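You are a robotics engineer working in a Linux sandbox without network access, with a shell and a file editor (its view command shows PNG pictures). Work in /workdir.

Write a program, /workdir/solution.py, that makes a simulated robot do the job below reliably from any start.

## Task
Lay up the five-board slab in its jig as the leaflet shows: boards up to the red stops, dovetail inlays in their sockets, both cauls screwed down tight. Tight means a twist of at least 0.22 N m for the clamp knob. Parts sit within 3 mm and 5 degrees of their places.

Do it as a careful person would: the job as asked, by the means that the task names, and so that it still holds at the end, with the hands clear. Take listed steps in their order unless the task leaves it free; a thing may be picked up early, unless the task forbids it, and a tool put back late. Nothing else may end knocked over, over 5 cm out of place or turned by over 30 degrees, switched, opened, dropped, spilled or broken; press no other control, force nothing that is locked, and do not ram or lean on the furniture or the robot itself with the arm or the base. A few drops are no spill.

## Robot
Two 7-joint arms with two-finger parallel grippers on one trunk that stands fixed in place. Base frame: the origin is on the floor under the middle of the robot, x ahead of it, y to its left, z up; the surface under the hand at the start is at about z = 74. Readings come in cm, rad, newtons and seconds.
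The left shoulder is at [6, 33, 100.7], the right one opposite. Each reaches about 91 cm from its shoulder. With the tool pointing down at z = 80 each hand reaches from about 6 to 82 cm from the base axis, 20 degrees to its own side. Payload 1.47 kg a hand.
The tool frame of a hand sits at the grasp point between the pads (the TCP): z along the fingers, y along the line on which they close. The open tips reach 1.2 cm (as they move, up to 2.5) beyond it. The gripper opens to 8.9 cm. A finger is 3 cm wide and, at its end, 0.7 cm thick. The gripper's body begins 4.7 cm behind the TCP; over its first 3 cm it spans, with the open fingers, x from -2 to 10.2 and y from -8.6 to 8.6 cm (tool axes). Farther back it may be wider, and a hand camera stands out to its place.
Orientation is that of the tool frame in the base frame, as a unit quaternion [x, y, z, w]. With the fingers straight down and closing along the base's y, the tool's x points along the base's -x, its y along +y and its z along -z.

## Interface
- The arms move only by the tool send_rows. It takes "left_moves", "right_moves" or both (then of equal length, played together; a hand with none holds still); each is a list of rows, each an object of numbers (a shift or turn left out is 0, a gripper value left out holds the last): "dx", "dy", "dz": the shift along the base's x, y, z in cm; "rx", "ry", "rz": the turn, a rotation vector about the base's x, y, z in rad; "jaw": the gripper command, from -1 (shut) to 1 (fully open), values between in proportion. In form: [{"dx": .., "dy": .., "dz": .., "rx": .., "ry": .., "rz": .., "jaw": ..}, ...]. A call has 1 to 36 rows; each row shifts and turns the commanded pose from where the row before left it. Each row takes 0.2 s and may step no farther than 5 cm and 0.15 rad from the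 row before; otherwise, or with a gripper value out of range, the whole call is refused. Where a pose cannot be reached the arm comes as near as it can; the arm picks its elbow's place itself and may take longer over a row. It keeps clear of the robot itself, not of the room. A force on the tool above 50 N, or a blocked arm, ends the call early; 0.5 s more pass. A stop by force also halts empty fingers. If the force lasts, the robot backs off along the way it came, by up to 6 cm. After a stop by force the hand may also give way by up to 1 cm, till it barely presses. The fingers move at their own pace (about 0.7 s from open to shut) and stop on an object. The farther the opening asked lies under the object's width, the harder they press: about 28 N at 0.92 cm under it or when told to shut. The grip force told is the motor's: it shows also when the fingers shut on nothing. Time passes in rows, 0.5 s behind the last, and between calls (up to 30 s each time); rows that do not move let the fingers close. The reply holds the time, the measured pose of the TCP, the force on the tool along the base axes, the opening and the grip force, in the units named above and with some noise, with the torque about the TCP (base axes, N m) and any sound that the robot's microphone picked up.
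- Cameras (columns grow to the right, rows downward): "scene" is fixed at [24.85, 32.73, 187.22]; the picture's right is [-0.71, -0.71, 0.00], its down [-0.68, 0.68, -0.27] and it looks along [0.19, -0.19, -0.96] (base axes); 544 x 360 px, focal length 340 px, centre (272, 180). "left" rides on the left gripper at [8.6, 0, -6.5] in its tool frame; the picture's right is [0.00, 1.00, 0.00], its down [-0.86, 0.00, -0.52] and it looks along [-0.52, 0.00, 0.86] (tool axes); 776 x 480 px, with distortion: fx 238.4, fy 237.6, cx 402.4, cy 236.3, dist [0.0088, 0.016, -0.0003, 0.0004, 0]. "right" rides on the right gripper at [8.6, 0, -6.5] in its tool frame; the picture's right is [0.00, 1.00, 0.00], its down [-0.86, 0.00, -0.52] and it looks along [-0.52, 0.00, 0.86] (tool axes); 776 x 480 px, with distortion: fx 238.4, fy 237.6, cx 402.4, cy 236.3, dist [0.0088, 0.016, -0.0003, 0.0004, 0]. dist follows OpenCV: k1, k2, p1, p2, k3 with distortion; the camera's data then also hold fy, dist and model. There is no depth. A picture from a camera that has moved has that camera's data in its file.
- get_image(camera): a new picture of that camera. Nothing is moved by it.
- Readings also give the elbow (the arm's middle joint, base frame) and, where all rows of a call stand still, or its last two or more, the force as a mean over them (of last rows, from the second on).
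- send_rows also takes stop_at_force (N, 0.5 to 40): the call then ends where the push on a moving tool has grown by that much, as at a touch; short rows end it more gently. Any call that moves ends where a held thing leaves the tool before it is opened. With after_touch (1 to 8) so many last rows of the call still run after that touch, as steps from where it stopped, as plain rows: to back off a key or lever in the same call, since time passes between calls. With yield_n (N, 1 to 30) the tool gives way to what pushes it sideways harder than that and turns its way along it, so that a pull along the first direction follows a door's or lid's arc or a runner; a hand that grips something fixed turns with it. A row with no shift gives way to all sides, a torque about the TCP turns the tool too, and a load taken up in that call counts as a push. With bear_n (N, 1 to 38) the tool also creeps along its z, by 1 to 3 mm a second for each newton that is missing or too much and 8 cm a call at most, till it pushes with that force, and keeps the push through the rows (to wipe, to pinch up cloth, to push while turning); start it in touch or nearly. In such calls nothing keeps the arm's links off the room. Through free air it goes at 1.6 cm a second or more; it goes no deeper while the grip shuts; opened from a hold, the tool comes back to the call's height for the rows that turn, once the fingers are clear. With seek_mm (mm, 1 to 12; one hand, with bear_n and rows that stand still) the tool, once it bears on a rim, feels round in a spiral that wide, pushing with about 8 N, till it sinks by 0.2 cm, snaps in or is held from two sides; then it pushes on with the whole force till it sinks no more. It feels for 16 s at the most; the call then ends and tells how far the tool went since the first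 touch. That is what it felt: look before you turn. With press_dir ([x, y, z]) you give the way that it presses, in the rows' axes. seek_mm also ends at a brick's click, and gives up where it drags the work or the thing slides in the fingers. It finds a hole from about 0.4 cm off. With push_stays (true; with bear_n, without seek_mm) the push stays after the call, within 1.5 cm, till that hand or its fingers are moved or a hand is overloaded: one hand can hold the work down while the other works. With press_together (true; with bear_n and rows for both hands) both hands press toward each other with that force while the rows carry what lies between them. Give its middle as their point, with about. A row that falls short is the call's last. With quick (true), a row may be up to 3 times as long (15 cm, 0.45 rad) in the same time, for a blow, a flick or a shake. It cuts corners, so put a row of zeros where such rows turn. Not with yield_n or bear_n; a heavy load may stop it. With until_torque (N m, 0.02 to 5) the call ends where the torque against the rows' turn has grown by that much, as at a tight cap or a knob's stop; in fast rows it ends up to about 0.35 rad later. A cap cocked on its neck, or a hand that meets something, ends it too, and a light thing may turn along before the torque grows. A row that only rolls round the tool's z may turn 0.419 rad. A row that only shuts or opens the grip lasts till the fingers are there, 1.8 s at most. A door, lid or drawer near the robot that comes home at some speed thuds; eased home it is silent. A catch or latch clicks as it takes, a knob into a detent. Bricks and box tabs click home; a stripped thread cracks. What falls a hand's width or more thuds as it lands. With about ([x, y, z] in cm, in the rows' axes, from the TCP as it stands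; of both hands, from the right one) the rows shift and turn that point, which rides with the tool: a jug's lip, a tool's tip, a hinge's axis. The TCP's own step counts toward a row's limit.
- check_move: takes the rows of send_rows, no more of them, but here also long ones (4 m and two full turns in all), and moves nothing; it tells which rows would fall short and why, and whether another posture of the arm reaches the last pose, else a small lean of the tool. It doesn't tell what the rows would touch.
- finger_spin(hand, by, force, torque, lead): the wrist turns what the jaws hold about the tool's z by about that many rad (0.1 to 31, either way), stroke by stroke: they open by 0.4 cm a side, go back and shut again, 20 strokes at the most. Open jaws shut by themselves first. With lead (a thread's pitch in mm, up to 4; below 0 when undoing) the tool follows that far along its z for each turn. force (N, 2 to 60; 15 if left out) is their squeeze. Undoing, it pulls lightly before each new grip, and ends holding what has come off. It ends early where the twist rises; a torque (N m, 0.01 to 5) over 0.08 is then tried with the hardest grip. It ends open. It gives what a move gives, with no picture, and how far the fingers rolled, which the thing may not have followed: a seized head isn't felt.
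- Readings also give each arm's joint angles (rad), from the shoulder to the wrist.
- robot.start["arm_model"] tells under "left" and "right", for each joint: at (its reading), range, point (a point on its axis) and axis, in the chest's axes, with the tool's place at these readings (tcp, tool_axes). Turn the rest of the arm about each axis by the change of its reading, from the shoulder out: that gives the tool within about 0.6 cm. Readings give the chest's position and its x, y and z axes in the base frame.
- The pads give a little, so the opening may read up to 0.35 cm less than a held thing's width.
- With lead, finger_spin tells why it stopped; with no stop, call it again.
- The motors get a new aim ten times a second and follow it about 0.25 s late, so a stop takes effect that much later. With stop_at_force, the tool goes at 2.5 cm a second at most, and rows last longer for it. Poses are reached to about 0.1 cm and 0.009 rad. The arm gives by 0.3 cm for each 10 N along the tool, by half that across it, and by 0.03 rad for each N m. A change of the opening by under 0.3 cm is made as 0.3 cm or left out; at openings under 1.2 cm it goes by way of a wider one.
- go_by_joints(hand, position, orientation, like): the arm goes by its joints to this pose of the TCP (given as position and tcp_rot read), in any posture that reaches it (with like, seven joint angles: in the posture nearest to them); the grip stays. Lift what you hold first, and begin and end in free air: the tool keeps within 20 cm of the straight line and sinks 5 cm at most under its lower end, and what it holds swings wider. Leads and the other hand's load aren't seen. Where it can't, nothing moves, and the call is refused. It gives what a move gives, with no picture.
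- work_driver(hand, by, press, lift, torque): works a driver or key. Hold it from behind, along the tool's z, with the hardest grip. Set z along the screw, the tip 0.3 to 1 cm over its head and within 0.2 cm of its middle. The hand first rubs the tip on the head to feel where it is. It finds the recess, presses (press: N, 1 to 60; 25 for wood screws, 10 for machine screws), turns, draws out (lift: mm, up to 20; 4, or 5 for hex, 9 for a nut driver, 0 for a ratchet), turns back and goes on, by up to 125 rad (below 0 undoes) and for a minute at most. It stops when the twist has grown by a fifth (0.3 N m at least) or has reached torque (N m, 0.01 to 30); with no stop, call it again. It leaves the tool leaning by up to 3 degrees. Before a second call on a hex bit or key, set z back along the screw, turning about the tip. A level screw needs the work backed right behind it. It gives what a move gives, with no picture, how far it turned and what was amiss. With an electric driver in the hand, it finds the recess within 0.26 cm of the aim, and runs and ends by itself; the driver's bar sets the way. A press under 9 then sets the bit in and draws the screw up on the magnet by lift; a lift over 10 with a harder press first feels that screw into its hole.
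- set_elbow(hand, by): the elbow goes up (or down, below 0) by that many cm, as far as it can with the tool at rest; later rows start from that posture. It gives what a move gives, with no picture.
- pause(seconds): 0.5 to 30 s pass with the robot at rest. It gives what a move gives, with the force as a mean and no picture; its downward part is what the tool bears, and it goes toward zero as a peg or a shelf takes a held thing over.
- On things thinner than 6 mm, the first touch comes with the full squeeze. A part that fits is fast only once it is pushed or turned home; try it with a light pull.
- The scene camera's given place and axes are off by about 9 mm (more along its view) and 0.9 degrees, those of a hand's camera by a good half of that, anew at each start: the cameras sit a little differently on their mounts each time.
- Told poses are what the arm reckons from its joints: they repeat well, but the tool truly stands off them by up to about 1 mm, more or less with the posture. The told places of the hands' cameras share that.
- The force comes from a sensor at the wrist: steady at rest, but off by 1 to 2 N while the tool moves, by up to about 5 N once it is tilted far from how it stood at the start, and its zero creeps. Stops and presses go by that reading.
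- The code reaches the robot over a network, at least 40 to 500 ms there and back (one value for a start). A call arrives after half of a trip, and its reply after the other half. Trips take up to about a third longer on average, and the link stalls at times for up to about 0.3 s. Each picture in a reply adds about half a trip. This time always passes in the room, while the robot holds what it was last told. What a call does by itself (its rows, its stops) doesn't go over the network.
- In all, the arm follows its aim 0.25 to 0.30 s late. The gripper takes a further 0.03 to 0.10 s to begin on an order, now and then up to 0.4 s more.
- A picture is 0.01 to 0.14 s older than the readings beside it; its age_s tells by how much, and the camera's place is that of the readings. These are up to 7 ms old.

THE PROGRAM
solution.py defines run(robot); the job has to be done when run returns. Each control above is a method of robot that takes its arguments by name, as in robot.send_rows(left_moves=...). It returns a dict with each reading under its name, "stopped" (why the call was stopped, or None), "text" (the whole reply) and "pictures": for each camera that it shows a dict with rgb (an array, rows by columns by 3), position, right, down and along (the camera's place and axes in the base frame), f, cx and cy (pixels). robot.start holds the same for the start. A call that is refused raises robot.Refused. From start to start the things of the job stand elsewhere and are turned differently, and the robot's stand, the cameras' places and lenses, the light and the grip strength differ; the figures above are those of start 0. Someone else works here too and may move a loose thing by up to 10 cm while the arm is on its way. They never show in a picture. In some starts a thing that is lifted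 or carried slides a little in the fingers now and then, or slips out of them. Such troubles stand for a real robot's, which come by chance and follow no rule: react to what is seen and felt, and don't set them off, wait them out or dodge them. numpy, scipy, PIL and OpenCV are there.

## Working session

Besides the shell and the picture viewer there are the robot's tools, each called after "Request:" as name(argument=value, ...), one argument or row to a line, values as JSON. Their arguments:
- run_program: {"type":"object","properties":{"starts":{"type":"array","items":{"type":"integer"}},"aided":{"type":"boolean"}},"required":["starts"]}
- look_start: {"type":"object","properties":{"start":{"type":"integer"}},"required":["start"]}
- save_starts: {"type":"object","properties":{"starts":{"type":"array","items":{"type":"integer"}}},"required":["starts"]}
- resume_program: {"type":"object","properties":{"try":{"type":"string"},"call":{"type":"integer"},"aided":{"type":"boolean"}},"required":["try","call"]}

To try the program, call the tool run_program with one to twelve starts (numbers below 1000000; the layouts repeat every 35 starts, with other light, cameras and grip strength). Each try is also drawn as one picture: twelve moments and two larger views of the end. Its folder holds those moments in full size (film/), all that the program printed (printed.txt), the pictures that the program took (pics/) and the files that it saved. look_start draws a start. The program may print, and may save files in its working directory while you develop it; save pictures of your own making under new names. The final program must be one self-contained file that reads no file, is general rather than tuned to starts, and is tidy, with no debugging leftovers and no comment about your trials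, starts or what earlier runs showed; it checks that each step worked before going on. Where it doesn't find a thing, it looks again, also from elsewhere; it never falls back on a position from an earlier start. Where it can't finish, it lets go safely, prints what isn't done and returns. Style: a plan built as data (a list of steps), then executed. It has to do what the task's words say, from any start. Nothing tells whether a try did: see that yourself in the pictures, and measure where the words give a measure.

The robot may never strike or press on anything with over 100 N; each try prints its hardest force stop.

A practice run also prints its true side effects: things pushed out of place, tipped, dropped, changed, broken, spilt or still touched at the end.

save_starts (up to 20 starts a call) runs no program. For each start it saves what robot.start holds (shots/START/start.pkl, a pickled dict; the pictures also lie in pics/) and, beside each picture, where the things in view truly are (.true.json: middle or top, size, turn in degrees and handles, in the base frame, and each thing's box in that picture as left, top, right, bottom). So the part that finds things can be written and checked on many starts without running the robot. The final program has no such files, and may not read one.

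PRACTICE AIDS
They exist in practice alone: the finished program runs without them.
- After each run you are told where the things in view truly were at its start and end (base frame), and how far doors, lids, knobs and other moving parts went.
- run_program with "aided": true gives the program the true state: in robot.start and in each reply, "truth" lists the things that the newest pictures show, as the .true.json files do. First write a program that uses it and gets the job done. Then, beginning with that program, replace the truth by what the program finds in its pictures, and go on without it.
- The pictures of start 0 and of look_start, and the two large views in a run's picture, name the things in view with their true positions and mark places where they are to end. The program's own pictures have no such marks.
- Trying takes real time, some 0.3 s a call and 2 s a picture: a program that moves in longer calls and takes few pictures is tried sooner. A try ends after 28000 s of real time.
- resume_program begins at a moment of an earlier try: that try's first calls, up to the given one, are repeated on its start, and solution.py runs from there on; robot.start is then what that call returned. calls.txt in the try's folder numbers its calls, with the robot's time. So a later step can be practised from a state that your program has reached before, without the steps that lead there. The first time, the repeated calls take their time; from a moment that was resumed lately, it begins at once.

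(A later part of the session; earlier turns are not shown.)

```bash
cd /workdir; cat dev/src/c_arm.py dev/src/d_bench.py
```

```text
# ---------------------------------------------------------------- the arms

SHOULDERS = {"left": np.array([6.0, 33.0, 100.7]), "right": np.array([6.0, -33.0, 100.7])}
UPPER_ARM, FOREARM, WRIST_OFFSET, TOOL_LENGTH = 29.77, 35.12, 7.6, 24.7
POINT_DOWN = pose_at(roll=180)
HOVER = 4.5


class Trouble(Exception):
    """An attempt did not go as planned; the step may be tried again."""


def tool_pose(position, yaw, swing=(0, 0, 0)):
    """A tool that points down with its camera toward the yaw, then swung by a level rotation vector."""
    return twisted(pose_at(*position, yaw) @ POINT_DOWN, np.r_[0, 0, 0, swing])


def yaw_and_swing(tool):
    axis = np.cross([0, 0, -1], tool[:3, 2])
    swing = axis / (np.linalg.norm(axis) + 1e-12) * np.arctan2(np.linalg.norm(axis), -tool[2, 2])
    return heading(twisted(tool, np.r_[0, 0, 0, -swing])), swing


def tips_at(x, y, z, opening, yaw, tilt=0.0, lean=0.0):
    """The tool pose that puts the middle of the finger tips at a point; tilt points them toward the camera's side."""
    return pose_at(x, y, z, yaw, -tilt, lean) @ pose_at(z=tip_reach(opening)) @ POINT_DOWN


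@lru_cache(maxsize=None)
def hand_balls(opening):
    """The hand as balls (x, y, z, radius) in the tool frame."""
    tip, pad = tip_reach(opening), opening / 2
    knee = np.interp(opening, [0, 5.3, MAX_OPENING], [4.2, 6.4, 7.7]), np.interp(opening, [0, MAX_OPENING], [-4.5, -6.5])
    half = [(x, pad + radius, tip - back, radius)
            for back, radius in ((0.3, 0.37), (1.1, 0.6), (2.0, 0.62), (3.0, 0.62))
            for x in np.linspace(radius - 1.55, 1.55 - radius, 5)]
    half += [(0, *spot, 1.15) for spot in np.linspace((pad + 0.8, tip - 4.6), knee, 4)]
    half += [(x, y, z, 1.5) for x in (-1.2, 1.2) for y in (0.8, 2.4, 4.0) for z in (-5.8, -9)]
    half += [(-4.5, 0.6, -8.8, 1.6), (-4.5, 0.6, -11, 1.6), (9.4, 0, -8, 2.2), (6, 0, -10.7, 1.3)]
    half += [(0, 0.8, -back, 4.6) for back in (13, 18, 23, 28)]
    return np.vstack([half, np.multiply(half, [1, -1, 1, 1])])


class Link:
    """The robot, with its newest readings."""

    def __init__(self, robot):
        self.robot, self.readings = robot, robot.start

    def call(self, control, **arguments):
        try:
            reply = getattr(self.robot, control)(**arguments)
        except self.robot.Refused as refusal:
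            raise Trouble(f"{control} was refused: {refusal}") from refusal
        if "clock" in reply:
            self.readings = reply
        return reply


class Arm:
    """One arm. Rows are steps from the commanded pose, which is not told, so `aim` keeps track of it."""

    def __init__(self, link, name):
        self.link, self.name, self.shoulder = link, name, SHOULDERS[name]
        self.side = 1 if name == "left" else -1
        self.aim = self.tool
        self.mount = self.bench_tint = None
        self.load = self.load_pose = None

    def reading(self, what):
        return self.link.readings[f"{self.name}_{what}"]

    @property
    def tool(self):
        tool = pose_at(*self.reading("position"))
        tool[:3, :3] = Rotation.from_quat(self.reading("tcp_rot")).as_matrix()
        return tool

    @property
    def opening(self):
        return round(float(np.clip(self.reading("gripper_width"), 0, MAX_OPENING)), 2)

    @property
    def force(self):
        return np.array(self.link.readings.get(f"{self.name}_mean force", self.reading("force")))

    def posture(self, tool):
        """For the arm in one plane with the tool: shoulder-to-wrist distance, wrist bend, last joint's roll."""
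        reach = tool[:3, 3] - TOOL_LENGTH * tool[:3, 2] - self.shoulder
        x, y, down = reach @ tool[:3, :3]
        out = np.hypot(x, y) - WRIST_OFFSET
        stretch = np.hypot(out, down)
        fold = np.arccos(np.clip((stretch ** 2 + FOREARM ** 2 - UPPER_ARM ** 2) / (2 * stretch * FOREARM), -1, 1))
        return stretch, 77.25 - np.degrees(np.arctan2(down, out) + fold), np.degrees(np.arctan2(y, x))

    def strain(self, tool):
        """How awkward a pose is for the arm; infinite where it is out of reach or near a dead spot."""
        stretch, bend, roll = self.posture(tool)
        if not 17 < stretch < 64.0 or abs(roll) > 150 or bend < (12 if stretch < 54 else -18):
            return np.inf
        return max(0, stretch - 61) / 3 + max(0, abs(roll) - 115) / 35 + max(0, 21 - stretch) / 4

    def send(self, rows, **options):
        return self.link.call("send_rows", **{f"{self.name}_moves": rows}, **options)

    def line(self, start, end, pace):
        """Poses, one a row, that ease from start to end without rolling the last joint through its stop."""
        states = []
        for tool in (start, end):
            yaw, swing = yaw_and_swing(tool)
            roll = np.degrees(self.side * self.reading("joint angles")[6]) if tool is self.aim else self.posture(tool)[2]
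            out = tool[:3, 3] - self.shoulder
            near = np.degrees(np.arctan2(out[1], out[0])) + roll
            states.append(np.r_[tool[:3, 3], np.radians(near + wrap(yaw - near)), swing])
        change = states[1] - states[0]
        if abs(wrap(np.degrees(change[3]))) < 15:
            change[3] = np.radians(wrap(np.degrees(change[3])))
        need = max(np.linalg.norm(change[:3]) / pace, (abs(change[3]) + np.linalg.norm(change[4:])) / 0.14)
        speeds = np.r_[0.3, 0.7, np.ones(int(np.ceil(need)) - 2), 0.7, 0.3] if need > 1 else np.ones(1)
        states = [states[0] + share * change for share in np.cumsum(speeds) / speeds.sum()]
        return [tool_pose(state[:3], np.degrees(state[3]), state[4:]) for state in states]

    def route(self, stations, pace):
        return [tool for start, end in zip([self.aim, *stations], stations) for tool in self.line(start, end, pace)]

    def rows(self, poses):
        return [dict(zip(("dx", "dy", "dz", "rx", "ry", "rz"), twist_between(start, end).tolist()))
                for start, end in zip([self.aim, *poses], poses)]

    def follow(self, poses, **options):
        """Go through the poses, and tell why the robot stopped early if it did."""
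        for first in range(0, len(poses), 36):
            batch = poses[first:first + 36]
            stopped = self.send(self.rows(batch), **options)["stopped"]
            self.aim = self.tool if stopped or distance(self.tool, batch[-1]) > 1.0 else batch[-1]
            if stopped:
                return stopped
            if self.aim is not batch[-1]:
                raise Trouble(f"the {self.name} arm fell short")
        return None

    def move(self, *stations, pace=4.0):
        """A move through free air."""
        stopped = self.follow(self.route(stations, min(pace, 2.5) if self.load else pace))
        if stopped:
            raise Trouble(stopped)
        error = twist_between(self.aim, self.tool)
        self.aim = twisted(self.aim, error * (0.3 if np.linalg.norm(error * [1, 1, 1, 15, 15, 15]) < 0.35 else 1))
        self.check_load()

    def feel(self, target, newtons, pace=0.3):
        """Move toward the target till something pushes back, and tell whether something did."""
        stopped = self.follow(self.route([target], pace), stop_at_force=newtons)
        self.check_load()
        return bool(stopped)

    def settle(self, target, points, tolerance):
        """Trim the aim till the given points of the tool stand over their targets: the joints move in small steps."""
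        for trial in range(9):
            if np.linalg.norm((apply(self.tool, points) - apply(target, points))[:, :2], axis=1).max() < tolerance * (1 + trial / 8):
                return
            self.move(raised(target, 0.12 * (trial % 3)))

    def rest(self):
        """Stand still for a moment, and tell the mean force."""
        self.send([{}, {}])
        return self.force

    def jaws(self, opening):
        opening = min(opening, MAX_OPENING)
        if abs(opening - self.opening) > 0.15:
            self.send([{"jaw": 2 * opening / MAX_OPENING - 1}])

    def check_load(self):
        if self.load and self.opening < 0.6:
            raise Trouble(f"the {self.load.kind.name} slipped out of the fingers")

    def tidy(self):
        """Bring the elbow back up if the joints have wandered; the hand must be high above the bench."""
        joints = self.reading("joint angles")
        if max(abs(joints[2]) / 1.5, abs(joints[4]) / 0.8) < 1 and joints[5] > 0:
            return
        out = self.tool[:3, 3] - self.shoulder
        like = [-self.side * np.arctan2(out[1], out[0]), 0, 0, joints[3], 0, 1, self.side * np.radians(self.posture(self.tool)[2])]
        self.link.call("go_by_joints", hand=self.name, position=self.reading("position"),
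                       orientation=self.reading("tcp_rot"), like=[float(angle) for angle in like])
        self.aim = self.tool

    def picture(self):
        self.send([{}])
        picture = self.link.call("get_image", camera=self.name)["pictures"][self.name]
        return View(picture, self.tool, self.opening, self.mount, self.bench_tint)


# ---------------------------------------------------------------- the bench

STOCK = {**{kind: 1 for kind in BOARD_KINDS}, CAUL: 2, INLAY: 7, KNOB: 4}


@dataclass(eq=False)
class Grip:
    """A way to hold a part: the tool's pose in the part's frame. Only an exact grip will do for fitting it."""
    tool: np.ndarray
    width: float
    cost: float
    exact: bool


def grip_at(x, y, z, width, yaw, tilt, cost, exact, lean=0.0):
    z = max(z, 0.25 + 1.5 * abs(np.sin(np.radians(tilt))) + (width / 2 + 1.1) * abs(np.sin(np.radians(lean))))
    return Grip(tips_at(x, y, z, width, yaw, tilt, lean), width, cost + abs(tilt) / 12 + abs(lean) / 3, exact)


def small_grip(z, width, yaw, tilt, cost, exact):
    """A grip that keeps the pads on the middle of a small part however far the hand is tilted."""
    ahead = 0.8 * np.sin(np.radians(tilt))
    return grip_at(*apply(pose_at(yaw=yaw), [ahead, 0, z]), width, yaw, tilt, cost, exact)


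@lru_cache(maxsize=None)
def grips_for(kind):
    tilts = (0, 10, -10, 20, -20, 30, 38, 45, 52)
    if kind is INLAY:
        grips = [small_grip(1.2, 3.6, yaw, tilt, 0, True) for yaw in (90, -90) for tilt in tilts[:5]]
        for yaw, tilt in product(range(0, 360, 30), tilts):
            width = 3.6 * abs(np.sin(np.radians(yaw))) + 2.0 * abs(np.cos(np.radians(yaw)))
            grips.append(small_grip(0.6, width, yaw, tilt, {90: 0, 0: 0.5}.get(yaw % 180, 4), False))
    elif kind is KNOB:
        grips = [small_grip(0.55, 3.33, yaw, tilt, 0, abs(tilt) <= 20) for yaw in range(0, 360, 45) for tilt in tilts]
    elif kind is CAUL:
        grips = [grip_at(sign * along, 0, 0.3, 3.0, 90 - 90 * sign, tilt, abs(along) / 6, along == 5.7 and abs(tilt) <= 20)
                 for sign in (1, -1) for along in (0, 3, -3, 5.7, -5.7) for tilt in tilts[:6]]
    else:
        grips = [grip_at(0, along, 0.3, 4.4, yaw, tilt, (along / 4) ** 2, lean == 0, lean)
                 for yaw in (90, -90) for along in (0, 2, -2, 4, -4, 6, -6) for tilt in (*tilts[:6], -30)
                 for lean in (0, 5, -5, 9, -9)]
    return sorted(grips, key=lambda grip: grip.cost)


class Bench:
    """What is known of the things on the bench, and where a hand can go among them."""

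    def __init__(self):
        self.jig, self.things = None, []

    @property
    def level(self):
        return BENCH_Z if self.jig is None else self.jig[2, 3]

    def loose(self, kind=None):
        return [thing for thing in self.things if thing.kind in STOCK and not thing.placed and kind in (None, thing.kind)]

    def others(self, *things):
        return [thing for thing in self.things if thing not in things]

    def clearance(self, points, radii=0.0, ignore=None):
        least = np.inf
        for thing in self.others(ignore):
            if np.min(np.linalg.norm(points - thing.pose[:3, 3], axis=1) - radii) < thing.kind.shape.radius + 3:
                least = min(least, np.min(thing.kind.shape.gap(thing.pose, points) - radii))
        return least

    def hand_clearance(self, tool, opening, ignore=None):
        balls = hand_balls(round(opening, 1))
        points = apply(tool, balls[:, :3])
        if np.min(points[:, 2] - balls[:, 3]) < self.level:
            return -1.0
        return self.clearance(points, balls[:, 3], ignore)

    def is_open(self, arm, poses):
        """Whether the hand and its load can pass through these poses with room to spare."""
        balls = hand_balls(round(arm.opening, 1))
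        if arm.load:
            load = apply(arm.load_pose, arm.load.kind.shape.points)
            balls = np.vstack([balls, np.c_[load, np.zeros(len(load))]])
        halfway = [twisted(a, twist_between(a, b) / 2) for a, b in zip(poses, poses[1:])]
        gaps = [self.clearance(apply(tool, balls[:, :3]), balls[:, 3]) for tool in [arm.aim, *halfway, *poses]]
        return min(gaps) > min(1.5, gaps[0] - 0.15, gaps[-1] - 0.15)

    def travel(self, arm, target):
        """Take the hand to a pose in free air, no higher than the things in between require."""
        start, floor = arm.aim, max(arm.aim[2, 3], target[2, 3])
        ways = [[target]] if not arm.load and min(start[2, 3], target[2, 3]) > self.level + 6.5 else []
        for height in floor + np.arange(0, 14, 1.5):
            up, over = raised(start, height - start[2, 3]), raised(target, height - target[2, 3])
            ways.append([up, over, target])
        for height, back in product((floor + 3, floor + 8, floor + 13), (8, 16)):
            up, over = raised(start, height - start[2, 3]), raised(target, height - target[2, 3])
            ways.append([up, shifted(up, [-back, 0, 0]), shifted(over, [-back, 0, 0]), over, target])
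        for stations in ways:
            poses = arm.route(stations, 2.5)
            if max(arm.posture(tool)[0] for tool in poses) < 64.5 and self.is_open(arm, poses):
                return arm.move(*stations)
        raise Trouble(f"no clear way for the {arm.name} hand")

    def viewpoint(self, arm, points, yaws):
        """The nearest pose from which the hand's camera has all the points in sight."""
        middle, options = (points.min(axis=0) + points.max(axis=0)) / 2, []
        home = (arm.shoulder - middle) * [1, 1, 0]
        home /= np.linalg.norm(home)
        for rank, yaw in enumerate(yaws):
            tool = tool_pose(middle, yaw)
            for height, angle, back in product((14, 17, 20, 24, 28, 33, 39), (0, 10, 20, 30), (-12, -6, 0, 4, 8, 13, 19, 26)):
                eye = tool[:3, 0] * height * np.tan(np.radians(angle)) + home * back + [0, 0, height]
                options.append((np.linalg.norm(eye) + 0.3 * abs(back) + 3 * rank, shifted(tool, eye - tool[:3, :3] @ CAMERA_SEAT)))
        for _, tool in sorted(options, key=lambda option: option[0]):
            x, y, z = (apply(inverse(tool), points) - CAMERA_SEAT).T
            inward, aside = np.degrees(np.arctan2(-x, z)), abs(y) / np.hypot(x, z)
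            in_sight = (inward > -8) & (((inward < 36) & (aside < 1.15)) | ((inward < 55) & (aside < 0.2)))
            if in_sight.all() and arm.strain(tool) < 0.7 and self.hand_clearance(tool, MAX_OPENING) > 2:
                return tool
        return None

    def observe(self, view, middle, half):
        """Bring the loose things around a point up to date with a picture."""
        for thing in self.loose():
            if np.linalg.norm(thing.pose[:2, 3] - middle[:2]) < half:
                others = self.others(thing)
                fit = fit_edges(view, thing.kind.shape, thing.pose, search_span(0.5, 0.5, yaw=8 if thing.kind.small else 2), others=others)
                if convincing(view, thing.kind, fit, others):
                    thing.pose = fit.pose
                elif fit.seen > 0.8:
                    self.things.remove(thing)
        for kind, count in STOCK.items():
            if kind.small or sum(thing.kind is kind for thing in self.things) < count:
                for fit in detect(view, kind, self.level, self.things, middle, half + (0 if kind.small else 14)):
                    self.things.append(Thing(kind, fit.pose))

    def opening_for(self, tool, width, ignore, spares=(2.0, 1.3, 0.8)):
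        """How wide the jaws can be on the way down to a grip, or None if there is no room."""
        for spare in spares:
            if all(self.hand_clearance(raised(tool, lift), width + spare, ignore) > 0.2 * spare for lift in (0, 2, HOVER)):
                return width + spare
        return None

    def holds(self, arms, thing, pose, exact):
        """The (cost, arm, grip) by which a thing at a pose is within reach, the cheapest first."""
        holds = [(grip.cost + max(arm.strain(pose @ grip.tool), arm.strain(raised(pose @ grip.tool, HOVER))), arm, grip)
                 for arm in arms for grip in grips_for(thing.kind) if grip.exact or not exact]
        return sorted((hold for hold in holds if np.isfinite(hold[0])), key=lambda hold: hold[0])

    def transfer(self, arms, thing, pose, goals, exact):
        """The cheapest (cost, arm, grip, goal) that takes a thing from a pose to one of the goals, or None."""
        best = None
        for cost, arm, grip in self.holds(arms, thing, pose, exact):
            if best and cost >= best[0]:
                break
            ends = [(max(arm.strain(goal @ grip.tool), arm.strain(raised(goal @ grip.tool, HOVER)))
                     + abs(arm.posture(goal @ grip.tool)[2] - arm.posture(pose @ grip.tool)[2]) / 400, goal) for goal in goals]
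            ends = sorted((end for end in ends if np.isfinite(end[0])), key=lambda end: end[0])
            opening = self.opening_for(pose @ grip.tool, grip.width, thing) if ends else None
            for extra, goal in ends if opening else ():
                if self.opening_for(goal @ grip.tool, grip.width, thing, (0.8,)):
                    total = cost + extra + (grip.width + 2.0 - opening)
                    best = min(best or (np.inf,), (total, arm, grip, goal), key=lambda option: option[0])
                    break
        return best

    def resting_places(self, thing):
        """Free spots beside the jig, or on the slab, where a part can be set down to be gripped anew."""
        if thing.kind.small:
            spots = [(x, y, 0) for x in (-13, -8, -3, 2, 7, 12) for y in (-20, -25, -30, -36, -42, 21)]
            if sum(other.placed for other in self.things) >= len(BOARDS):
                spots += [(x, y, SLAB_TOP) for x in (-7.7, -3.3, 1.1, 5.5) for y in (-RAIL_Y, RAIL_Y - 0.5)]
        elif thing.kind is CAUL:
            spots = [(x, y, 0) for x in (-3, 2) for y in (-19, -22, -26, -30, -35)]
        else:
            spots = [(x, y, 0) for x in (-13, -7, 0, 7, 12) for y in (31, 36)]
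        for spot in spots:
            turns = range(0, 360, 45 if thing.kind.small else 180)
            poses = [self.jig @ pose_at(*spot, yaw) for yaw in turns]
            lift = 1.6 if spot[2] else 0
            yield from (pose for pose in poses if self.clearance(apply(raised(pose, lift), thing.kind.shape.points[::3]), ignore=thing) > 1.5)

    def relay(self, arms, thing, goals):
        """A transfer to a resting place from which the part can go to a goal, or at least gets nearer to one."""
        holds = [hold for hold in self.holds(arms, thing, thing.pose, False)
                 if self.opening_for(thing.pose @ hold[2].tool, hold[2].width, thing)][:12]
        options = []
        for place in self.resting_places(thing) if holds else ():
            for cost, arm, grip in holds:
                tool = place @ grip.tool
                turn = abs(arm.posture(tool)[2] - arm.posture(thing.pose @ grip.tool)[2])
                way = distance(thing.pose, place) + distance(place, goals[0])
                options.append((cost + max(arm.strain(tool), arm.strain(raised(tool, HOVER))) + turn / 200 + way / 30, arm, grip, place))
        nearer, tried = None, set()
        for option in sorted(options, key=lambda option: option[0]):
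            cost, arm, grip, place = option
            if np.isfinite(cost) and id(place) not in tried and self.opening_for(place @ grip.tool, grip.width, thing, (1.3,)):
                tried.add(id(place))
                if self.transfer(arms, thing, place, goals, True):
                    return option
                if not nearer and np.linalg.norm(place[:2, 3]) < np.linalg.norm(thing.pose[:2, 3]) - 4:
                    nearer = option
        return nearer
```

```bash
cd /workdir; cat dev/src/e_job.py
```

```text
# ---------------------------------------------------------------- the work


def board_place(index):
    return pose_at(STOP_X - (index + 0.5) * BOARD_WIDTH, FENCE_Y - BOARD_LENGTH / 2, RAIL_TOP)


class Joiner:
    """The skills that the plan's steps call on."""

    def __init__(self, robot):
        self.link = Link(robot)
        self.arms = [Arm(self.link, name) for name in SHOULDERS]
        self.left, self.right = self.arms
        self.bench = Bench()
        self.parked = set()

    # ---- getting about and looking

    def park(self, arm):
        if arm not in self.parked:
            yaw = np.clip(wrap(heading(arm.aim)), -90, 90)
            self.bench.travel(arm, tool_pose([40, arm.side * 58, self.bench.level + 28], yaw))
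            self.parked.add(arm)
            arm.tidy()

    def go(self, arm, target):
        """Travel with one arm, with the other out of its way."""
        self.park(self.left if arm is self.right else self.right)
        self.parked.discard(arm)
        self.bench.travel(arm, target)

    def look(self, arms, points, yaws=None):
        """A picture of the points, by the first of the arms that can take one."""
        for arm in arms:
            turns = yaws or sorted(range(-135, 181, 45), key=lambda yaw: abs(wrap(yaw - heading(arm.aim))))
            viewpoint = self.bench.viewpoint(arm, points, turns)
            if viewpoint is not None:
                self.go(arm, viewpoint)
                arm.jaws(MAX_OPENING)
                return arm.picture()
        raise Trouble("no camera can be brought to see the place")

    def area(self, x0, x1, y0, y1, z=0.0):
        return apply(self.bench.jig, prism(rectangle(x0, x1, y0, y1), z, z))

    def nearest_arms(self, point):
        return sorted(self.arms, key=lambda arm: np.linalg.norm(point - arm.shoulder) + 15 * (arm in self.parked))

    def find_fixtures(self):
        """Find the jig and the leaflet's stand, roughly, from high up."""
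        for arm in self.arms:
            arm.bench_tint = arm.picture().bench_tint
        jig = leaflet = None
        for x, y in product((44, 36), (14, 26, 2)):
            self.go(self.left, tool_pose([x, y, BENCH_Z + 38], 90))
            self.left.tidy()
            view = self.left.picture()
            jig = jig or find_jig(view)
            leaflet = leaflet or find_leaflet(view, BENCH_Z)
            if jig and leaflet:
                self.bench.jig = pose_at(*jig.pose[:2, 3], BENCH_Z, heading(jig.pose))
                self.bench.things = [Thing(JIG, self.bench.jig), Thing(LEAFLET, leaflet.pose)]
                return
        raise Trouble("the jig and its leaflet are not in sight")

    def calibrate(self, name):
        """Find a camera's true mount from pictures of the jig and a touch on its plate."""
        arm, bench, sightings = getattr(self, name), self.bench, []
        for yaw in arm.side * np.array([90, 0, -90]):
            view = self.look([arm], self.area(-11, 11, -11, 11, 2), [yaw, yaw - 20, yaw + 20, yaw - 40, yaw + 40])
            sightings.append((view, find_jig(view, bench.jig)))
        if not all(fit for _, fit in sightings):
            raise Trouble("the jig is not clear in the pictures")
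        touch = bench.jig @ tips_at(-7, 3 * arm.side, PLATE_TOP, 3.0, -90 * arm.side)
        arm.jaws(3.0)
        self.go(arm, raised(touch, 2 * HOVER))
        arm.move(raised(touch, 2))
        if not arm.feel(raised(touch, -2), 3, 0.15):
            raise Trouble("the jig's plate was not felt")
        arm.follow([raised(arm.aim, -0.1)])
        level = arm.tool[2, 3] - tip_reach(arm.opening) - PLATE_TOP
        arm.move(raised(touch, 2 * HOVER))
        mount, jig, misfit = solve_mount(sightings, level)
        if misfit > 2.5:
            raise Trouble("the pictures of the jig do not agree")
        arm.mount, bench.jig = mount, jig
        bench.things[0].pose = jig

    def survey(self, kinds=tuple(STOCK)):
        """Look the bench over, from more and more places, till all parts of these kinds are accounted for."""
        areas = [(-18, 28, 16, 46), (-18, 28, -44, -14), (-18, 28, -60, -34), (-18, 28, 30, 58), (-22, 26, -16, 16),
                 (14, 32, 0, 30), (14, 32, -34, -6), (10, 32, -56, -30), (14, 34, 24, 52),
                 (-20, 4, -38, -14), (-20, 4, -58, -34), (-20, 4, 16, 44), (-6, 16, -44, -16), (-6, 16, 18, 46)]
        for area in areas:
            missing = [kind for kind in kinds if sum(thing.kind is kind for thing in self.bench.things) < STOCK[kind]]
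            if not missing:
                return
            points = self.area(*area)
            middle = points.mean(axis=0)
            self.bench.observe(self.look(self.nearest_arms(middle), points), middle, 34)

    def look_closely(self, arm, thing, yaw):
        """Look at a thing and its neighbours, and tell whether it still lies where it was."""
        before = thing.pose
        view = self.look([arm], apply(thing.pose, thing.kind.shape.corners), [yaw + turn for turn in (0, 30, -30, 60, -60, 90, -90, 180)])
        self.bench.observe(view, before[:3, 3], 16)
        return thing in self.bench.things and distance(before, thing.pose) < 0.7

    # ---- taking and carrying

    def pick(self, arm, thing, grip):
        target = thing.pose @ grip.tool
        opening = self.bench.opening_for(target, grip.width, thing, (2.0, 1.3, 0.8, 0.6))
        if not opening:
            raise Trouble(f"no room for the fingers at the {thing.kind.name}")
        arm.jaws(opening)
        self.go(arm, raised(target, HOVER))
        if arm.feel(target, 5, 0.45) and distance(arm.tool, target) > 0.3:
            raise Trouble(f"the fingers met something above the {thing.kind.name}")
        arm.jaws(0)
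        if arm.opening < 0.6 or (grip.exact and abs(arm.opening - grip.width + 0.1) > 0.4):
            raise Trouble(f"the fingers missed the {thing.kind.name}")
        arm.load, arm.load_pose = thing, inverse(arm.tool) @ thing.pose
        self.bench.things.remove(thing)
        arm.move(raised(target, HOVER), pace=1.5)

    def inspect_load(self, arm):
        """Measure how the part sits in the fingers now, and return the picture."""
        view, kind, tool = arm.picture(), arm.load.kind, arm.tool
        turn = 15 if kind.small else 5
        slack = np.array([0.5, 0.1, 0.3, 0.015, 0.15, 0.015])
        fits = [fit_edges(view, kind.shape, tool @ arm.load_pose, search_span(x=0.6 * wide, y=0.2, z=0.5 * wide, pitch=turn * wide),
                          slack, axes=tool[:3, :3]) for wide in (0.4, 1, 2)]
        best = max(fits, key=lambda fit: fit.support + 0.04 * (fit is fits[0]))
        if best.support < 0.45:
            raise Trouble(f"the {kind.name} is not clear in the fingers")
        arm.load_pose = inverse(tool) @ best.pose
        return view

    def carry(self, arm, pose):
        """Bring the load to a pose in free air, whatever it does in the fingers; return the last picture."""
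        for _ in range(4):
            self.go(arm, pose @ inverse(arm.load_pose))
            view = self.inspect_load(arm)
            error = twist_between(arm.tool @ arm.load_pose, pose)
            if np.linalg.norm(error[:3]) < 0.5 and np.linalg.norm(error[3:]) < 0.05:
                return view
        raise Trouble(f"the {arm.load.kind.name} keeps moving in the fingers")

    def release(self, arm, spare=0.9):
        thing, arm.load = arm.load, None
        thing.pose = arm.tool @ arm.load_pose
        self.bench.things.append(thing)
        arm.jaws(arm.opening + spare)
        arm.move(raised(arm.aim, HOVER), pace=2)
        return thing

    def set_down(self, arm, pose):
        self.carry(arm, raised(pose, HOVER if pose[2, 3] < self.bench.level + 2 else 3.2))
        target = pose @ inverse(arm.load_pose)
        arm.feel(raised(target, -0.3), 4)
        if arm.tool[2, 3] - target[2, 3] > 0.5:
            raise Trouble(f"the {arm.load.kind.name} met something on its way down")
        return self.release(arm)

    def drag_nearer(self, thing):
        """Hook the finger tips behind a long part that is too far to grip, and draw it toward the robot."""
        across = 0 if thing.kind in BOARD_KINDS else 90
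        for pull, tilt, along, arm, side in product((11, 7, 4), (10, 20, 30, 38, 45, 50), (0, 3, -3), self.arms, (0, 180)):
            frame, slope = thing.pose @ pose_at(yaw=across + side), np.radians(tilt)
            behind = min(thing.kind.size[:2]) / 2 + 0.7 + np.tan(slope) + 1.5 * np.cos(slope)
            hook = frame @ tips_at(behind, along, 1.0 + 1.5 * np.sin(slope), 7.0, 0, tilt)
            drawn = -pull * frame[:3, 0]
            if (drawn[0] < 0 and all(np.isfinite(arm.strain(tool)) for tool in (hook, raised(hook, HOVER), shifted(hook, drawn)))
                    and all(self.bench.hand_clearance(shifted(hook, share * drawn), 7.0, thing) > 0.5 for share in (0, 0.5, 1))
                    and all(self.bench.clearance(apply(thing.pose, thing.kind.shape.points) + share * drawn, ignore=thing) > 0.3 + 1.5 * (share == 1)
                            for share in (0.3, 0.6, 1))):
                if self.look_closely(arm, thing, heading(hook)):
                    arm.jaws(7.0)
                    self.go(arm, raised(hook, HOVER))
                    if not arm.feel(hook, 5):
                        arm.feel(shifted(hook, drawn), 12, 0.5)
                        thing.pose = shifted(thing.pose, drawn * max(0, distance(arm.tool, hook) - 0.8) / pull)
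                    arm.move(raised(arm.aim, HOVER))
                return True
        return False

    def fetch(self, kind, place):
        """Take a loose part of the kind in a grip that can bring it to the place; return the arm and the goal."""
        bench = self.bench
        goals = [place @ pose_at(yaw=turn) for turn in np.arange(0, 360, kind.period)]
        for _ in range(12):
            if not bench.loose(kind):
                self.survey([kind])
            things = sorted(bench.loose(kind), key=lambda thing: thing.failures + distance(thing.pose, place) / 100)
            if not things:
                raise Trouble(f"no {kind.name} is in sight")
            direct = [(thing, bench.transfer(self.arms, thing, thing.pose, goals, True)) for thing in things]
            direct = sorted(((thing, plan) for thing, plan in direct if plan), key=lambda pair: pair[1][0] + 2 * pair[0].failures)
            relayed = ((thing, bench.relay(self.arms, thing, goals)) for thing in things)
            thing, plan = next((pair for pair in direct or relayed if pair[1]), (None, None))
            if not plan:
                if kind.small or not any(self.drag_nearer(thing) for thing in things):
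                    raise Trouble(f"no way to grip the {kind.name}")
                continue
            _, arm, grip, goal = plan
            if self.look_closely(arm, thing, heading(thing.pose @ grip.tool)):
                thing.failures += 1
                self.pick(arm, thing, grip)
                thing.failures -= 1
                if direct:
                    return arm, goal
                self.set_down(arm, goal)
        raise Trouble(f"the {kind.name} could not be brought into a good grip")

    # ---- boards

    def push(self, x, y, direction, travel):
        """Push the boards from a point of their outline (jig frame) along x or y till they are held by the jig."""
        jig, opening = self.bench.jig, 6.0
        back = np.multiply(direction, [2.2, opening / 2 + 1.9, 0])
        way = jig[:3, :3] @ np.array(direction, float)
        for tilt, arm in product((0, 10, 20), sorted(self.arms, key=lambda arm: arm in self.parked)):
            start = jig @ tips_at(x - back[0], y - back[1], 2.4, opening, 0, tilt)
            end = shifted(start, way * (travel + 1.8))
            if all(np.isfinite(arm.strain(tool)) for tool in (raised(start, HOVER), start, end)):
                if distance(arm.aim, start) > 5 or abs((arm.aim[:3, 3] - start[:3, 3]) @ way) > 0.5:
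                    arm.move(raised(arm.aim, max(0, start[2, 3] + HOVER - arm.aim[2, 3])))
                    arm.jaws(opening)
                    self.go(arm, raised(start, HOVER))
                if arm.feel(start, 5, 0.5):
                    raise Trouble("the fingers met something beside the boards")
                held = arm.feel(end, 6, 0.2)
                arm.move(shifted(arm.aim, -1.2 * way), pace=1)
                if not held:
                    raise Trouble("the boards were not felt at the stops")
                return arm
        raise Trouble("the boards are out of reach")

    def measure_boards(self, view, count):
        """Where the first so many boards lie, each in the frame of its place."""
        bench = self.bench
        jig = fit_edges(view, JIG.shape, bench.jig, search_span(0.3, 0.3, yaw=0.5), others=bench.others(bench.things[0])).pose
        errors = []
        for index, kind in enumerate(BOARD_KINDS[:count]):
            board = next(thing for thing in bench.things if thing.kind is kind)
            fit = fit_edges(view, kind.shape, jig @ board_place(index), search_span(0.6, 0.9, yaw=1.5), others=bench.others(board))
            if fit.support < 0.5:
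                raise Trouble(f"the {kind.name} is not seen in its place")
            errors.append(inverse(jig @ board_place(index)) @ fit.pose)
            board.pose = bench.jig @ board_place(index) @ errors[-1]
        return errors

    def look_at_slab(self):
        points = self.area(-10, 12, -13, 14, SLAB_TOP)
        return self.look(self.nearest_arms(points.mean(axis=0)), points)

    def lay_board(self, index):
        """Set a board on the rails with room for the fingers, then slide it up to the stops."""
        place, room = board_place(index), 2.1
        arm, goal = self.fetch(BOARD_KINDS[index], self.bench.jig @ place @ pose_at(-room, -0.5))
        board = self.set_down(arm, goal)
        self.push(place[0, 3] - room - BOARD_WIDTH / 2, 0, (1, 0, 0), room)
        board.pose = self.bench.jig @ place @ pose_at(0, -0.5)
        error = self.measure_boards(self.look_at_slab(), index + 1)[-1]
        if abs(error[0, 3]) > 0.3:
            raise Trouble("the board is not up to the stops")
        board.placed = True

    def square_boards(self):
        """Push every board against the fence, and all of them against the stops."""
        for index in range(len(BOARDS)):
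            self.push(board_place(index)[0, 3], FENCE_Y - BOARD_LENGTH - 0.6, (0, 1, 0), 0.6)
        self.push(STOP_X - len(BOARDS) * BOARD_WIDTH - 0.3, 0, (1, 0, 0), 0.3)
        errors = np.array([error[:2, 3] for error in self.measure_boards(self.look_at_slab(), len(BOARDS))])
        if abs(errors).max() > 0.2 or abs(np.diff(errors[:, 1])).max() > 0.07:
            raise Trouble("the boards are not flush")

    # ---- inlays

    def work_in(self, arm, target, depth, radius, pivot=None):
        """Lower the load, which stands just over a rim, to the depth under it, feeling round if it catches."""
        for trial, angle in enumerate(np.arange(14) * 2.4):
            side = radius * np.sqrt(trial / 13) * np.array([np.cos(angle), np.sin(angle), 0])
            arm.follow(arm.route([shifted(target, side - [0, 0, depth])], 0.2))
            arm.check_load()
            if target[2, 3] - arm.tool[2, 3] > 0.6 * depth:
                return True
            arm.move(shifted(target, side + [0, 0, 0.15]))
        return False

    def set_inlay(self, joint, y):
        bench = self.bench
        socket = pose_at(STOP_X - (joint + 1) * BOARD_WIDTH, y + FENCE_Y - BOARD_LENGTH / 2, SLAB_TOP - SOCKET_DEPTH)
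        arm, goal = self.fetch(INLAY, bench.jig @ socket)
        view = self.carry(arm, raised(goal, SOCKET_DEPTH + 3))
        guesses = []
        for index in (joint, joint + 1):
            board = next(thing for thing in bench.things if thing.kind is BOARD_KINDS[index])
            place = bench.jig @ board_place(index)
            fit = fit_edges(view, board.kind.shape, place, search_span(0.4, 0.4, yaw=1), others=bench.others(board), focus=goal[:3, 3])
            if fit.support < 0.4:
                raise Trouble("the socket is not clear in the picture")
            guesses.append(fit.pose @ inverse(place) @ goal)
        goal = twisted(guesses[0], twist_between(*guesses) / 2)
        rim = raised(goal, SOCKET_DEPTH) @ inverse(arm.load_pose)
        arm.move(raised(rim, 0.25), pace=1)
        arm.settle(raised(rim, 0.25), [arm.load_pose[:3, 3]], 0.035)
        if not self.work_in(arm, rim, 0.35, 0.16):
            raise Trouble("the inlay does not find its socket")
        arm.feel(raised(arm.aim, -1.6), 10, 0.15)
        inlay = self.release(arm)
        inlay.placed = True

    # ---- cauls and knobs

    def measure_jig(self, view, focus):
        """The jig's pose as this view has it, going by the edges of all that is in place near a point."""
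        return fit_edges(view, JIG.shape, self.bench.jig, search_span(0.3, 0.3, yaw=0.5), others=self.bench.things[1:], focus=focus).pose

    def fit_caul(self, y):
        bench = self.bench
        arm, goal = self.fetch(CAUL, bench.jig @ pose_at(0, y, SLAB_TOP))
        top = raised(goal, STUD_TOP - SLAB_TOP)
        self.carry(arm, raised(top, 1.8))
        rim = top @ inverse(arm.load_pose)
        arm.move(raised(rim, 0.4), pace=1)
        arm.settle(raised(rim, 0.4), apply(arm.load_pose, [(-STUD_X, 0, 0), (STUD_X, 0, 0)]), 0.06)
        if not self.work_in(arm, rim, 0.6, 0.2):
            raise Trouble("the caul does not find its studs")
        arm.feel(raised(goal @ inverse(arm.load_pose), -0.5), 8)
        self.release(arm).placed = True

    def screw_knob(self, x, y):
        bench = self.bench
        arm, goal = self.fetch(KNOB, bench.jig @ pose_at(x, y, STUD_TOP))
        self.carry(arm, raised(goal, 2.5))
        rim = goal @ inverse(arm.load_pose)
        arm.move(raised(rim, 0.3), pace=1)
        arm.settle(raised(rim, 0.3), [arm.load_pose[:3, 3]], 0.035)
        raise KeyboardInterrupt

    def recover(self):
        raise KeyboardInterrupt

    def finish(self):
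        for arm in self.arms:
            self.park(arm)


# ---------------------------------------------------------------- the plan


@dataclass
class Step:
    what: str
    skill: str
    arguments: tuple = ()
    attempts: int = 6


def make_plan():
    """The leaflet's steps in their order: boards, inlays, cauls, knobs."""
    sides = {"right": -RAIL_Y, "left": RAIL_Y}
    plan = [Step("find the jig", "find_fixtures")]
    plan += [Step(f"calibrate the {name} camera", "calibrate", (name,)) for name in SHOULDERS]
    plan += [Step("find the parts", "survey")]
    plan += [Step(f"lay the {colour} board", "lay_board", (index,)) for index, colour in enumerate(BOARDS)]
    plan += [Step("push the boards up to the stops", "square_boards")]
    plan += [Step(f"set inlay {number + 1} between {BOARDS[joint]} and {BOARDS[joint + 1]}", "set_inlay", (joint, y))
             for joint, sockets in enumerate(JOINTS) for number, y in enumerate(sockets)]
    plan += [Step(f"fit the {side} caul", "fit_caul", (y,)) for side, y in sides.items()]
    plan += [Step(f"screw down the {end} {side} knob", "screw_knob", (x, y))
             for side, y in sides.items() for end, x in (("near", -STUD_X), ("far", STUD_X))]
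    return plan + [Step("clear the hands", "finish")]


def perform(joiner, step):
    """Try a step till it has worked, and tell whether it has."""
    for _ in range(step.attempts):
        try:
            getattr(joiner, step.skill)(*step.arguments)
            return True
        except Trouble as trouble:
            print(f"{step.what}: {trouble}")
            joiner.recover()
    return False


def run(robot):
    joiner, plan = Joiner(robot), make_plan()
    for number, step in enumerate(plan):
        if not perform(joiner, step):
            print("Not done: " + "; ".join(rest.what for rest in plan[number:]))
            return
    print("The slab is laid up and clamped.")
```

```bash
cd /workdir; cat dev/src/z_debug.py; cat dev/t1.py; cat dev/mont.py; cat dev/stats.py; ls runs runs/008_start0; cat runs/008_start0/log.txt | cut -c1-220
```

```text
# ======== DEV ONLY
import time as _t, pickle as _pk, base64 as _b64, zlib as _z, traceback as _tb
np.set_printoptions(suppress=True, precision=2, linewidth=200)
_log = open('log.txt', 'w'); _n = [0]; _J = [None]; _pics = [0]
def L(*a): print(*a, file=_log, flush=True)
def P(T):
    e = Rotation.from_matrix(T[:3, :3]).as_euler('ZYX', degrees=True)
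    return '(%.2f %.2f %.2f|%.1f %.1f %.1f)' % (*T[:3, 3], e[0], e[1], wrap(e[2], 180) if abs(e[2]) > 135 else e[2])
_call = Link.call
def _c(self, control, **a):
    _n[0] += 1
    r = _call(self, control, **a)
    h = a.get('hand') or a.get('camera') or ('left' if 'left_moves' in a else 'right')
    if 'clock' in r:
        ex = {k: v for k, v in r.items() if not k.startswith(('left', 'right', 'chest')) and k not in ('text', 'clock', 'pictures', 'truth') and v is not None}
        L(f'  #{_n[0]} t{r["clock"]} {control[:6]} {h[0]}', len(a.get(h + '_moves', [])), *[f'{k[:7]}={v}' for k, v in a.items() if not k.endswith('moves') and k not in ('hand', 'like', 'position', 'orientation', 'about')], P(getattr(_J[0], h).tool), 'F', r.get(h + '_mean force', r[h + '_force']), 'Tz', r[h + '_wrist_torque'][2], 'w', r[h + '_gripper_width'], 'q', ' '.join('%.1f' % q for q in r[h + '_joint angles']), str(ex).replace('the force on the tool changed by as much as was asked; the commanded pose now lies on the row\'s line, as far along as the tool got', 'touch') if ex else '')
    elif control == 'get_image':
        _pics[0] += 1; arm = getattr(_J[0], h)
        L(f'  #{_n[0]} PIC {h}')
        pic = dict(r['pictures'][h]); pic['rgb'] = cv2.imencode('.png', pic['rgb'])[1]
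        _pk.dump(dict(pic=pic, tool=arm.tool, opening=arm.opening, hand=h, state=_state(_J[0]), truth=r.get('truth')), open(f'v{_n[0]:04d}.pkl', 'wb'))
    return r
Link.call = _c
def _wrap(cls, name, fmt):
    f = getattr(cls, name) if cls else globals()[name]
    def g(*a, **k):
        r = f(*a, **k); L(' >', name, fmt(r, *a, **k)); return r
    setattr(cls, name, g) if cls else globals().__setitem__(name, g)
_fit = fit_edges
def fit_edges(view, shape, pose, *a, **k):
    import sys
    r = _fit(view, shape, pose, *a, **k); who = sys._getframe(1).f_code.co_name
    if who not in ('measure', 'find_jig', 'find_leaflet', 'observe', '<genexpr>'):
        d = twist_between(pose, r.pose); L('    fit', who, 'seen %.2f sup %.2f' % (r.seen, r.support), d[:3], np.degrees(d[3:]).round(1))
    return r
_wrap(None, 'solve_mount', lambda r, *a: f'{P(r[0])} jig {P(r[1])} misfit {r[2]:.2f} sup {[round(float(f.support),2) for _, f in a[0]]}')
_wrap(None, 'detect', lambda r, v, k, *a: k.name + ' ' + ' '.join(P(f.pose) + '%.2f' % f.support for f in r))
_wrap(Joiner, 'inspect_load', lambda r, s, arm, *a: P(arm.load_pose))
_wrap(Joiner, 'measure_boards', lambda r, *a: ' '.join(P(e) if e is not None else 'None' for e in r))
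_wrap(Joiner, 'pick', lambda r, s, arm, th, g: f'{arm.name} {th.kind.name} {P(th.pose)} grip {P(g.tool)} exact {g.exact} load {P(arm.load_pose)}')
_wrap(Joiner, 'release', lambda r, s, *a: f'{r.kind.name} in jig {P(inverse(s.bench.jig) @ r.pose)}')
_K = {k.name: k for k in [*STOCK, JIG, LEAFLET]}
def _enc(v):
    if isinstance(v, Thing): return ('T', {k: _enc(x) for k, x in vars(v).items()})
    if isinstance(v, Kind): return ('K', v.name)
    if isinstance(v, np.ndarray): return ('A', v.tolist())
    return ('V', v)
def _dec(v):
    t, x = v
    return Thing(**{k: _dec(y) for k, y in x.items()}) if t == 'T' else _K[x] if t == 'K' else np.array(x) if t == 'A' else x
def _state(j):
    return dict(n=_n[0], jig=_enc(j.bench.jig), things=[_enc(t) for t in j.bench.things], parked=[a.name for a in j.parked],
                arms=[{k: _enc(getattr(a, k)) for k in ('aim', 'mount', 'bench_tint', 'load', 'load_pose')} for a in j.arms])
def _restore(j, s):
    _n[0] = s['n']; j.bench.jig = _dec(s['jig']); j.bench.things = [_dec(t) for t in s['things']]; j.parked = {getattr(j, n) for n in s['parked']}
    for a, d in zip(j.arms, s['arms']):
        for k, v in d.items(): setattr(a, k, _dec(v))
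RESUME = None
EXPERIMENT = None
UNTIL = None
_perform = perform
def perform(joiner, step):
    i = [s.what for s in make_plan()].index(step.what)
    if _J[0] is None:
        _J[0] = joiner
        if RESUME: _restore(joiner, RESUME)
        if EXPERIMENT: EXPERIMENT(joiner); raise KeyboardInterrupt
    if RESUME and i < RESUME['step']: return True
    open(f'state{i}.txt', 'w').write(repr({**_state(joiner), 'step': i}))
    L(f'== STEP {i} {step.what} after call {_n[0]} cpu {_t.process_time():.0f}')
    if UNTIL is not None and i >= UNTIL: raise KeyboardInterrupt
    return _perform(joiner, step)
_run = run
def print(*a, file=None, **k):
    import builtins
    builtins.print(*a, file=file, **k)
    if file is None: L('!!', f'#{_n[0]}', *a)
def run(robot):
    t = _t.time()
    try: _run(robot)
    except KeyboardInterrupt: pass
    except Exception: print(_tb.format_exc()[-700:])
    open('state_end.txt', 'w').write(repr({**_state(_J[0]), 'step': 0}))
    L('real %.0f s, cpu %.0f, pics %d' % (_t.time() - t, _t.process_time(), _pics[0]))
import pickle,time,sys
exec(open('src/a_shapes.py').read()+open('src/b_vision.py').read())
from stats import truth
def sview(s,h):
    d=pickle.load(open(f'../shots/{s}/start.pkl','rb'));T=pose_at(*d[h+'_position']);T[:3,:3]=Rotation.from_quat(d[h+'_tcp_rot']).as_matrix()
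    return View(d['pictures'][h],T,8.88)
if __name__=='__main__':
  J={}
  for s in range(35):
    o=[]
    for h in('left','right'):
        v=sview(s,h);t=time.time();f=find_jig(v)
        if f is None: o.append('none');continue
        lev=pose_at(*f.pose[:2,3],74,heading(f.pose));J.setdefault(s,{})[h]=(lev,lev@inverse(f.pose)@v.camera)
        o.append(f"({f.pose[0,3]:.1f},{f.pose[1,3]:.1f},{heading(f.pose):.1f}) s{f.support:.2f}")
    print(s,*o)
  pickle.dump(J,open('jigs.pkl','wb'))
import sys,cv2,numpy as np
def mont(files,out,cols=3,scale=1.0,labels=None):
    ims=[cv2.imread(f) if isinstance(f,str) else f for f in files]
    ims=[cv2.resize(i,None,fx=scale,fy=scale,interpolation=cv2.INTER_CUBIC if scale>1 else cv2.INTER_AREA) for i in ims]
    h=max(i.shape[0] for i in ims);w=max(i.shape[1] for i in ims)
    rows=(len(ims)+cols-1)//cols
    M=np.zeros((rows*h,cols*w,3),np.uint8)
    for k,i in enumerate(ims):
        if i.ndim==2: i=cv2.cvtColor(i,cv2.COLOR_GRAY2BGR)
        i=i.copy()
        if labels: cv2.putText(i,str(labels[k]),(3,14),cv2.FONT_HERSHEY_SIMPLEX,0.5,(0,255,255),1)
        M[(k//cols)*h:(k//cols)*h+i.shape[0],(k%cols)*w:(k%cols)*w+i.shape[1]]=i
    cv2.imwrite(out,M)
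if __name__=='__main__':
    mont(sys.argv[4:],sys.argv[1],int(sys.argv[2]),float(sys.argv[3]),[f[-40:] for f in sys.argv[4:]])
import json,pickle,numpy as np
from collections import Counter
def truth(s):
    T={}
    for c in ['scene','left','right']:
        for t in json.load(open(f'/workdir/shots/{s}/pics/000_{c}.true.json'))['things']:
            T[(t['name'],tuple(t.get('centre',t.get('top',[]))))]=t
    return list(T.values())
if __name__=='__main__':
  names=Counter()
  for s in range(35):
    T=truth(s)
    d=pickle.load(open(f'shots/{s}/start.pkl','rb'))
    c=Counter(t['name'].split()[-1] for t in T)
    names.update((t['name'],tuple(t['size'])) for t in T)
    print(s,dict(c),'z',set(t['foot_top_z'][0] for t in T),'L',d['left_position'],'R',d['right_position'],d['chest position'], 'f',d['pictures']['left']['f'],d['pictures']['right']['f'])
    print('    ',' '.join(f"{t['name'][:5]}({t['centre'][0]:.0f},{t['centre'][1]:.0f},{t['yaw']:.0f})" for t in sorted(T,key=lambda t:t['name']) if 'board' in t['name'] or 'caul' in t['name']))
  print(names)
runs:
003_start9
004_start0
005_start0
006_start0
007_start0
007_start9
008_start0

runs/008_start0:
calls.txt
film
film.png
log.txt
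pics
printed.txt
solution.py
state0.txt
state_end.txt
v0002.pkl
v0004.pkl
v0008.pkl
v0011.pkl
v0014.pkl
v0017.pkl
v0020.pkl
v0023.pkl
== STEP 0 find the jig after call 0 cpu 0
  #1 t0.8 send_r l 1 (45.53 22.77 104.66|-180.0 0.1 0.1) F [-0.02, 0.02, 0.01] Tz 0.01 w 8.88 q 1.2 -0.4 -0.8 2.1 -0.3 1.4 -2.6 
  #2 PIC left
  #3 t1.9 send_r r 1 (36.92 -12.95 107.30|180.0 -0.1 0.0) F [0.08, 0.04, -0.07] Tz 0.0 w 8.88 q 1.1 -0.4 -0.4 2.1 -0.2 1.4 -2.4 
  #4 PIC right
  #5 t9.9 send_r r 36 (39.99 -58.20 101.91|-89.7 0.2 0.3) F [0.1, 0.4, -0.2] Tz 0.0 w 8.88 q -0.2 -0.2 -0.4 2.1 -0.1 1.2 1.0 
  #6 t17.8 send_r l 36 (43.92 13.94 112.12|89.8 -0.0 -0.2) F [0.3, -0.1, 0.1] Tz 0.01 w 8.88 q 0.6 -0.2 -0.2 1.8 -0.0 1.5 2.1 
  #7 t18.6 send_r l 1 (43.91 13.95 112.11|89.7 -0.0 -0.2) F [0.14, 0.03, 0.11] Tz 0.01 w 8.88 q 0.6 -0.2 -0.2 1.8 -0.0 1.5 2.1 
  #8 PIC left
  #9 t21.6 send_r l 6 (43.92 25.98 112.11|89.7 -0.0 -0.2) F [-0.2, -0.1, 0.1] Tz 0.01 w 8.88 q 0.6 -0.3 -0.3 1.9 -0.1 1.5 1.9 
  #10 t22.5 send_r l 1 (43.94 25.94 112.13|89.7 -0.0 -0.2) F [-0.01, -0.17, 0.02] Tz 0.0 w 8.88 q 0.6 -0.3 -0.3 1.9 -0.1 1.5 1.9 
  #11 PIC left
  #12 t25.2 send_r l 8 (43.93 1.92 112.03|90.2 -0.2 -0.0) F [-0.2, 0.2, -0.2] Tz 0.01 w 8.88 q 0.7 0.1 -0.1 1.5 0.0 1.6 2.3 
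  #13 t26.0 send_r l 1 (43.94 1.97 112.05|90.2 -0.2 -0.0) F [-0.01, 0.01, 0.06] Tz 0.02 w 8.88 q 0.7 0.1 -0.1 1.5 0.0 1.6 2.3 
  #14 PIC left
  #15 t28.1 send_r l 6 (36.00 14.01 111.99|90.2 0.0 0.0) F [-0.1, -0.3, -0.1] Tz 0.01 w 8.88 q 0.8 -0.4 -0.1 2.0 -0.1 1.6 2.2 
  #16 t28.9 send_r l 1 (35.95 13.96 112.05|90.2 -0.2 -0.0) F [-0.01, -0.21, 0.09] Tz 0.02 w 8.88 q 0.8 -0.4 -0.1 2.0 -0.1 1.6 2.2 
  #17 PIC left
  #18 t31.0 send_r l 5 (35.97 25.99 112.02|90.2 0.0 0.0) F [0.1, -0.5, -0.1] Tz 0.02 w 8.88 q 0.7 -0.6 -0.3 2.1 -0.2 1.6 2.0 
  #19 t31.8 send_r l 1 (35.97 25.95 112.04|90.2 -0.2 -0.0) F [-0.03, -0.25, -0.04] Tz 0.02 w 8.88 q 0.7 -0.6 -0.3 2.1 -0.2 1.6 2.0 
  #20 PIC left
  #21 t34.6 send_r l 8 (35.91 1.94 112.02|90.2 -0.2 -0.0) F [0.2, -0.2, -0.1] Tz 0.02 w 8.88 q 0.8 -0.1 -0.0 1.8 -0.0 1.5 2.4 
  #22 t35.4 send_r l 1 (35.93 1.98 112.01|90.2 -0.2 -0.0) F [-0.02, -0.2, -0.02] Tz 0.02 w 8.88 q 0.8 -0.1 -0.0 1.8 -0.0 1.5 2.4 
  #23 PIC left
!! #23 find the jig: the jig and its leaflet are not in sight
real 22 s, cpu 2, pics 8
```

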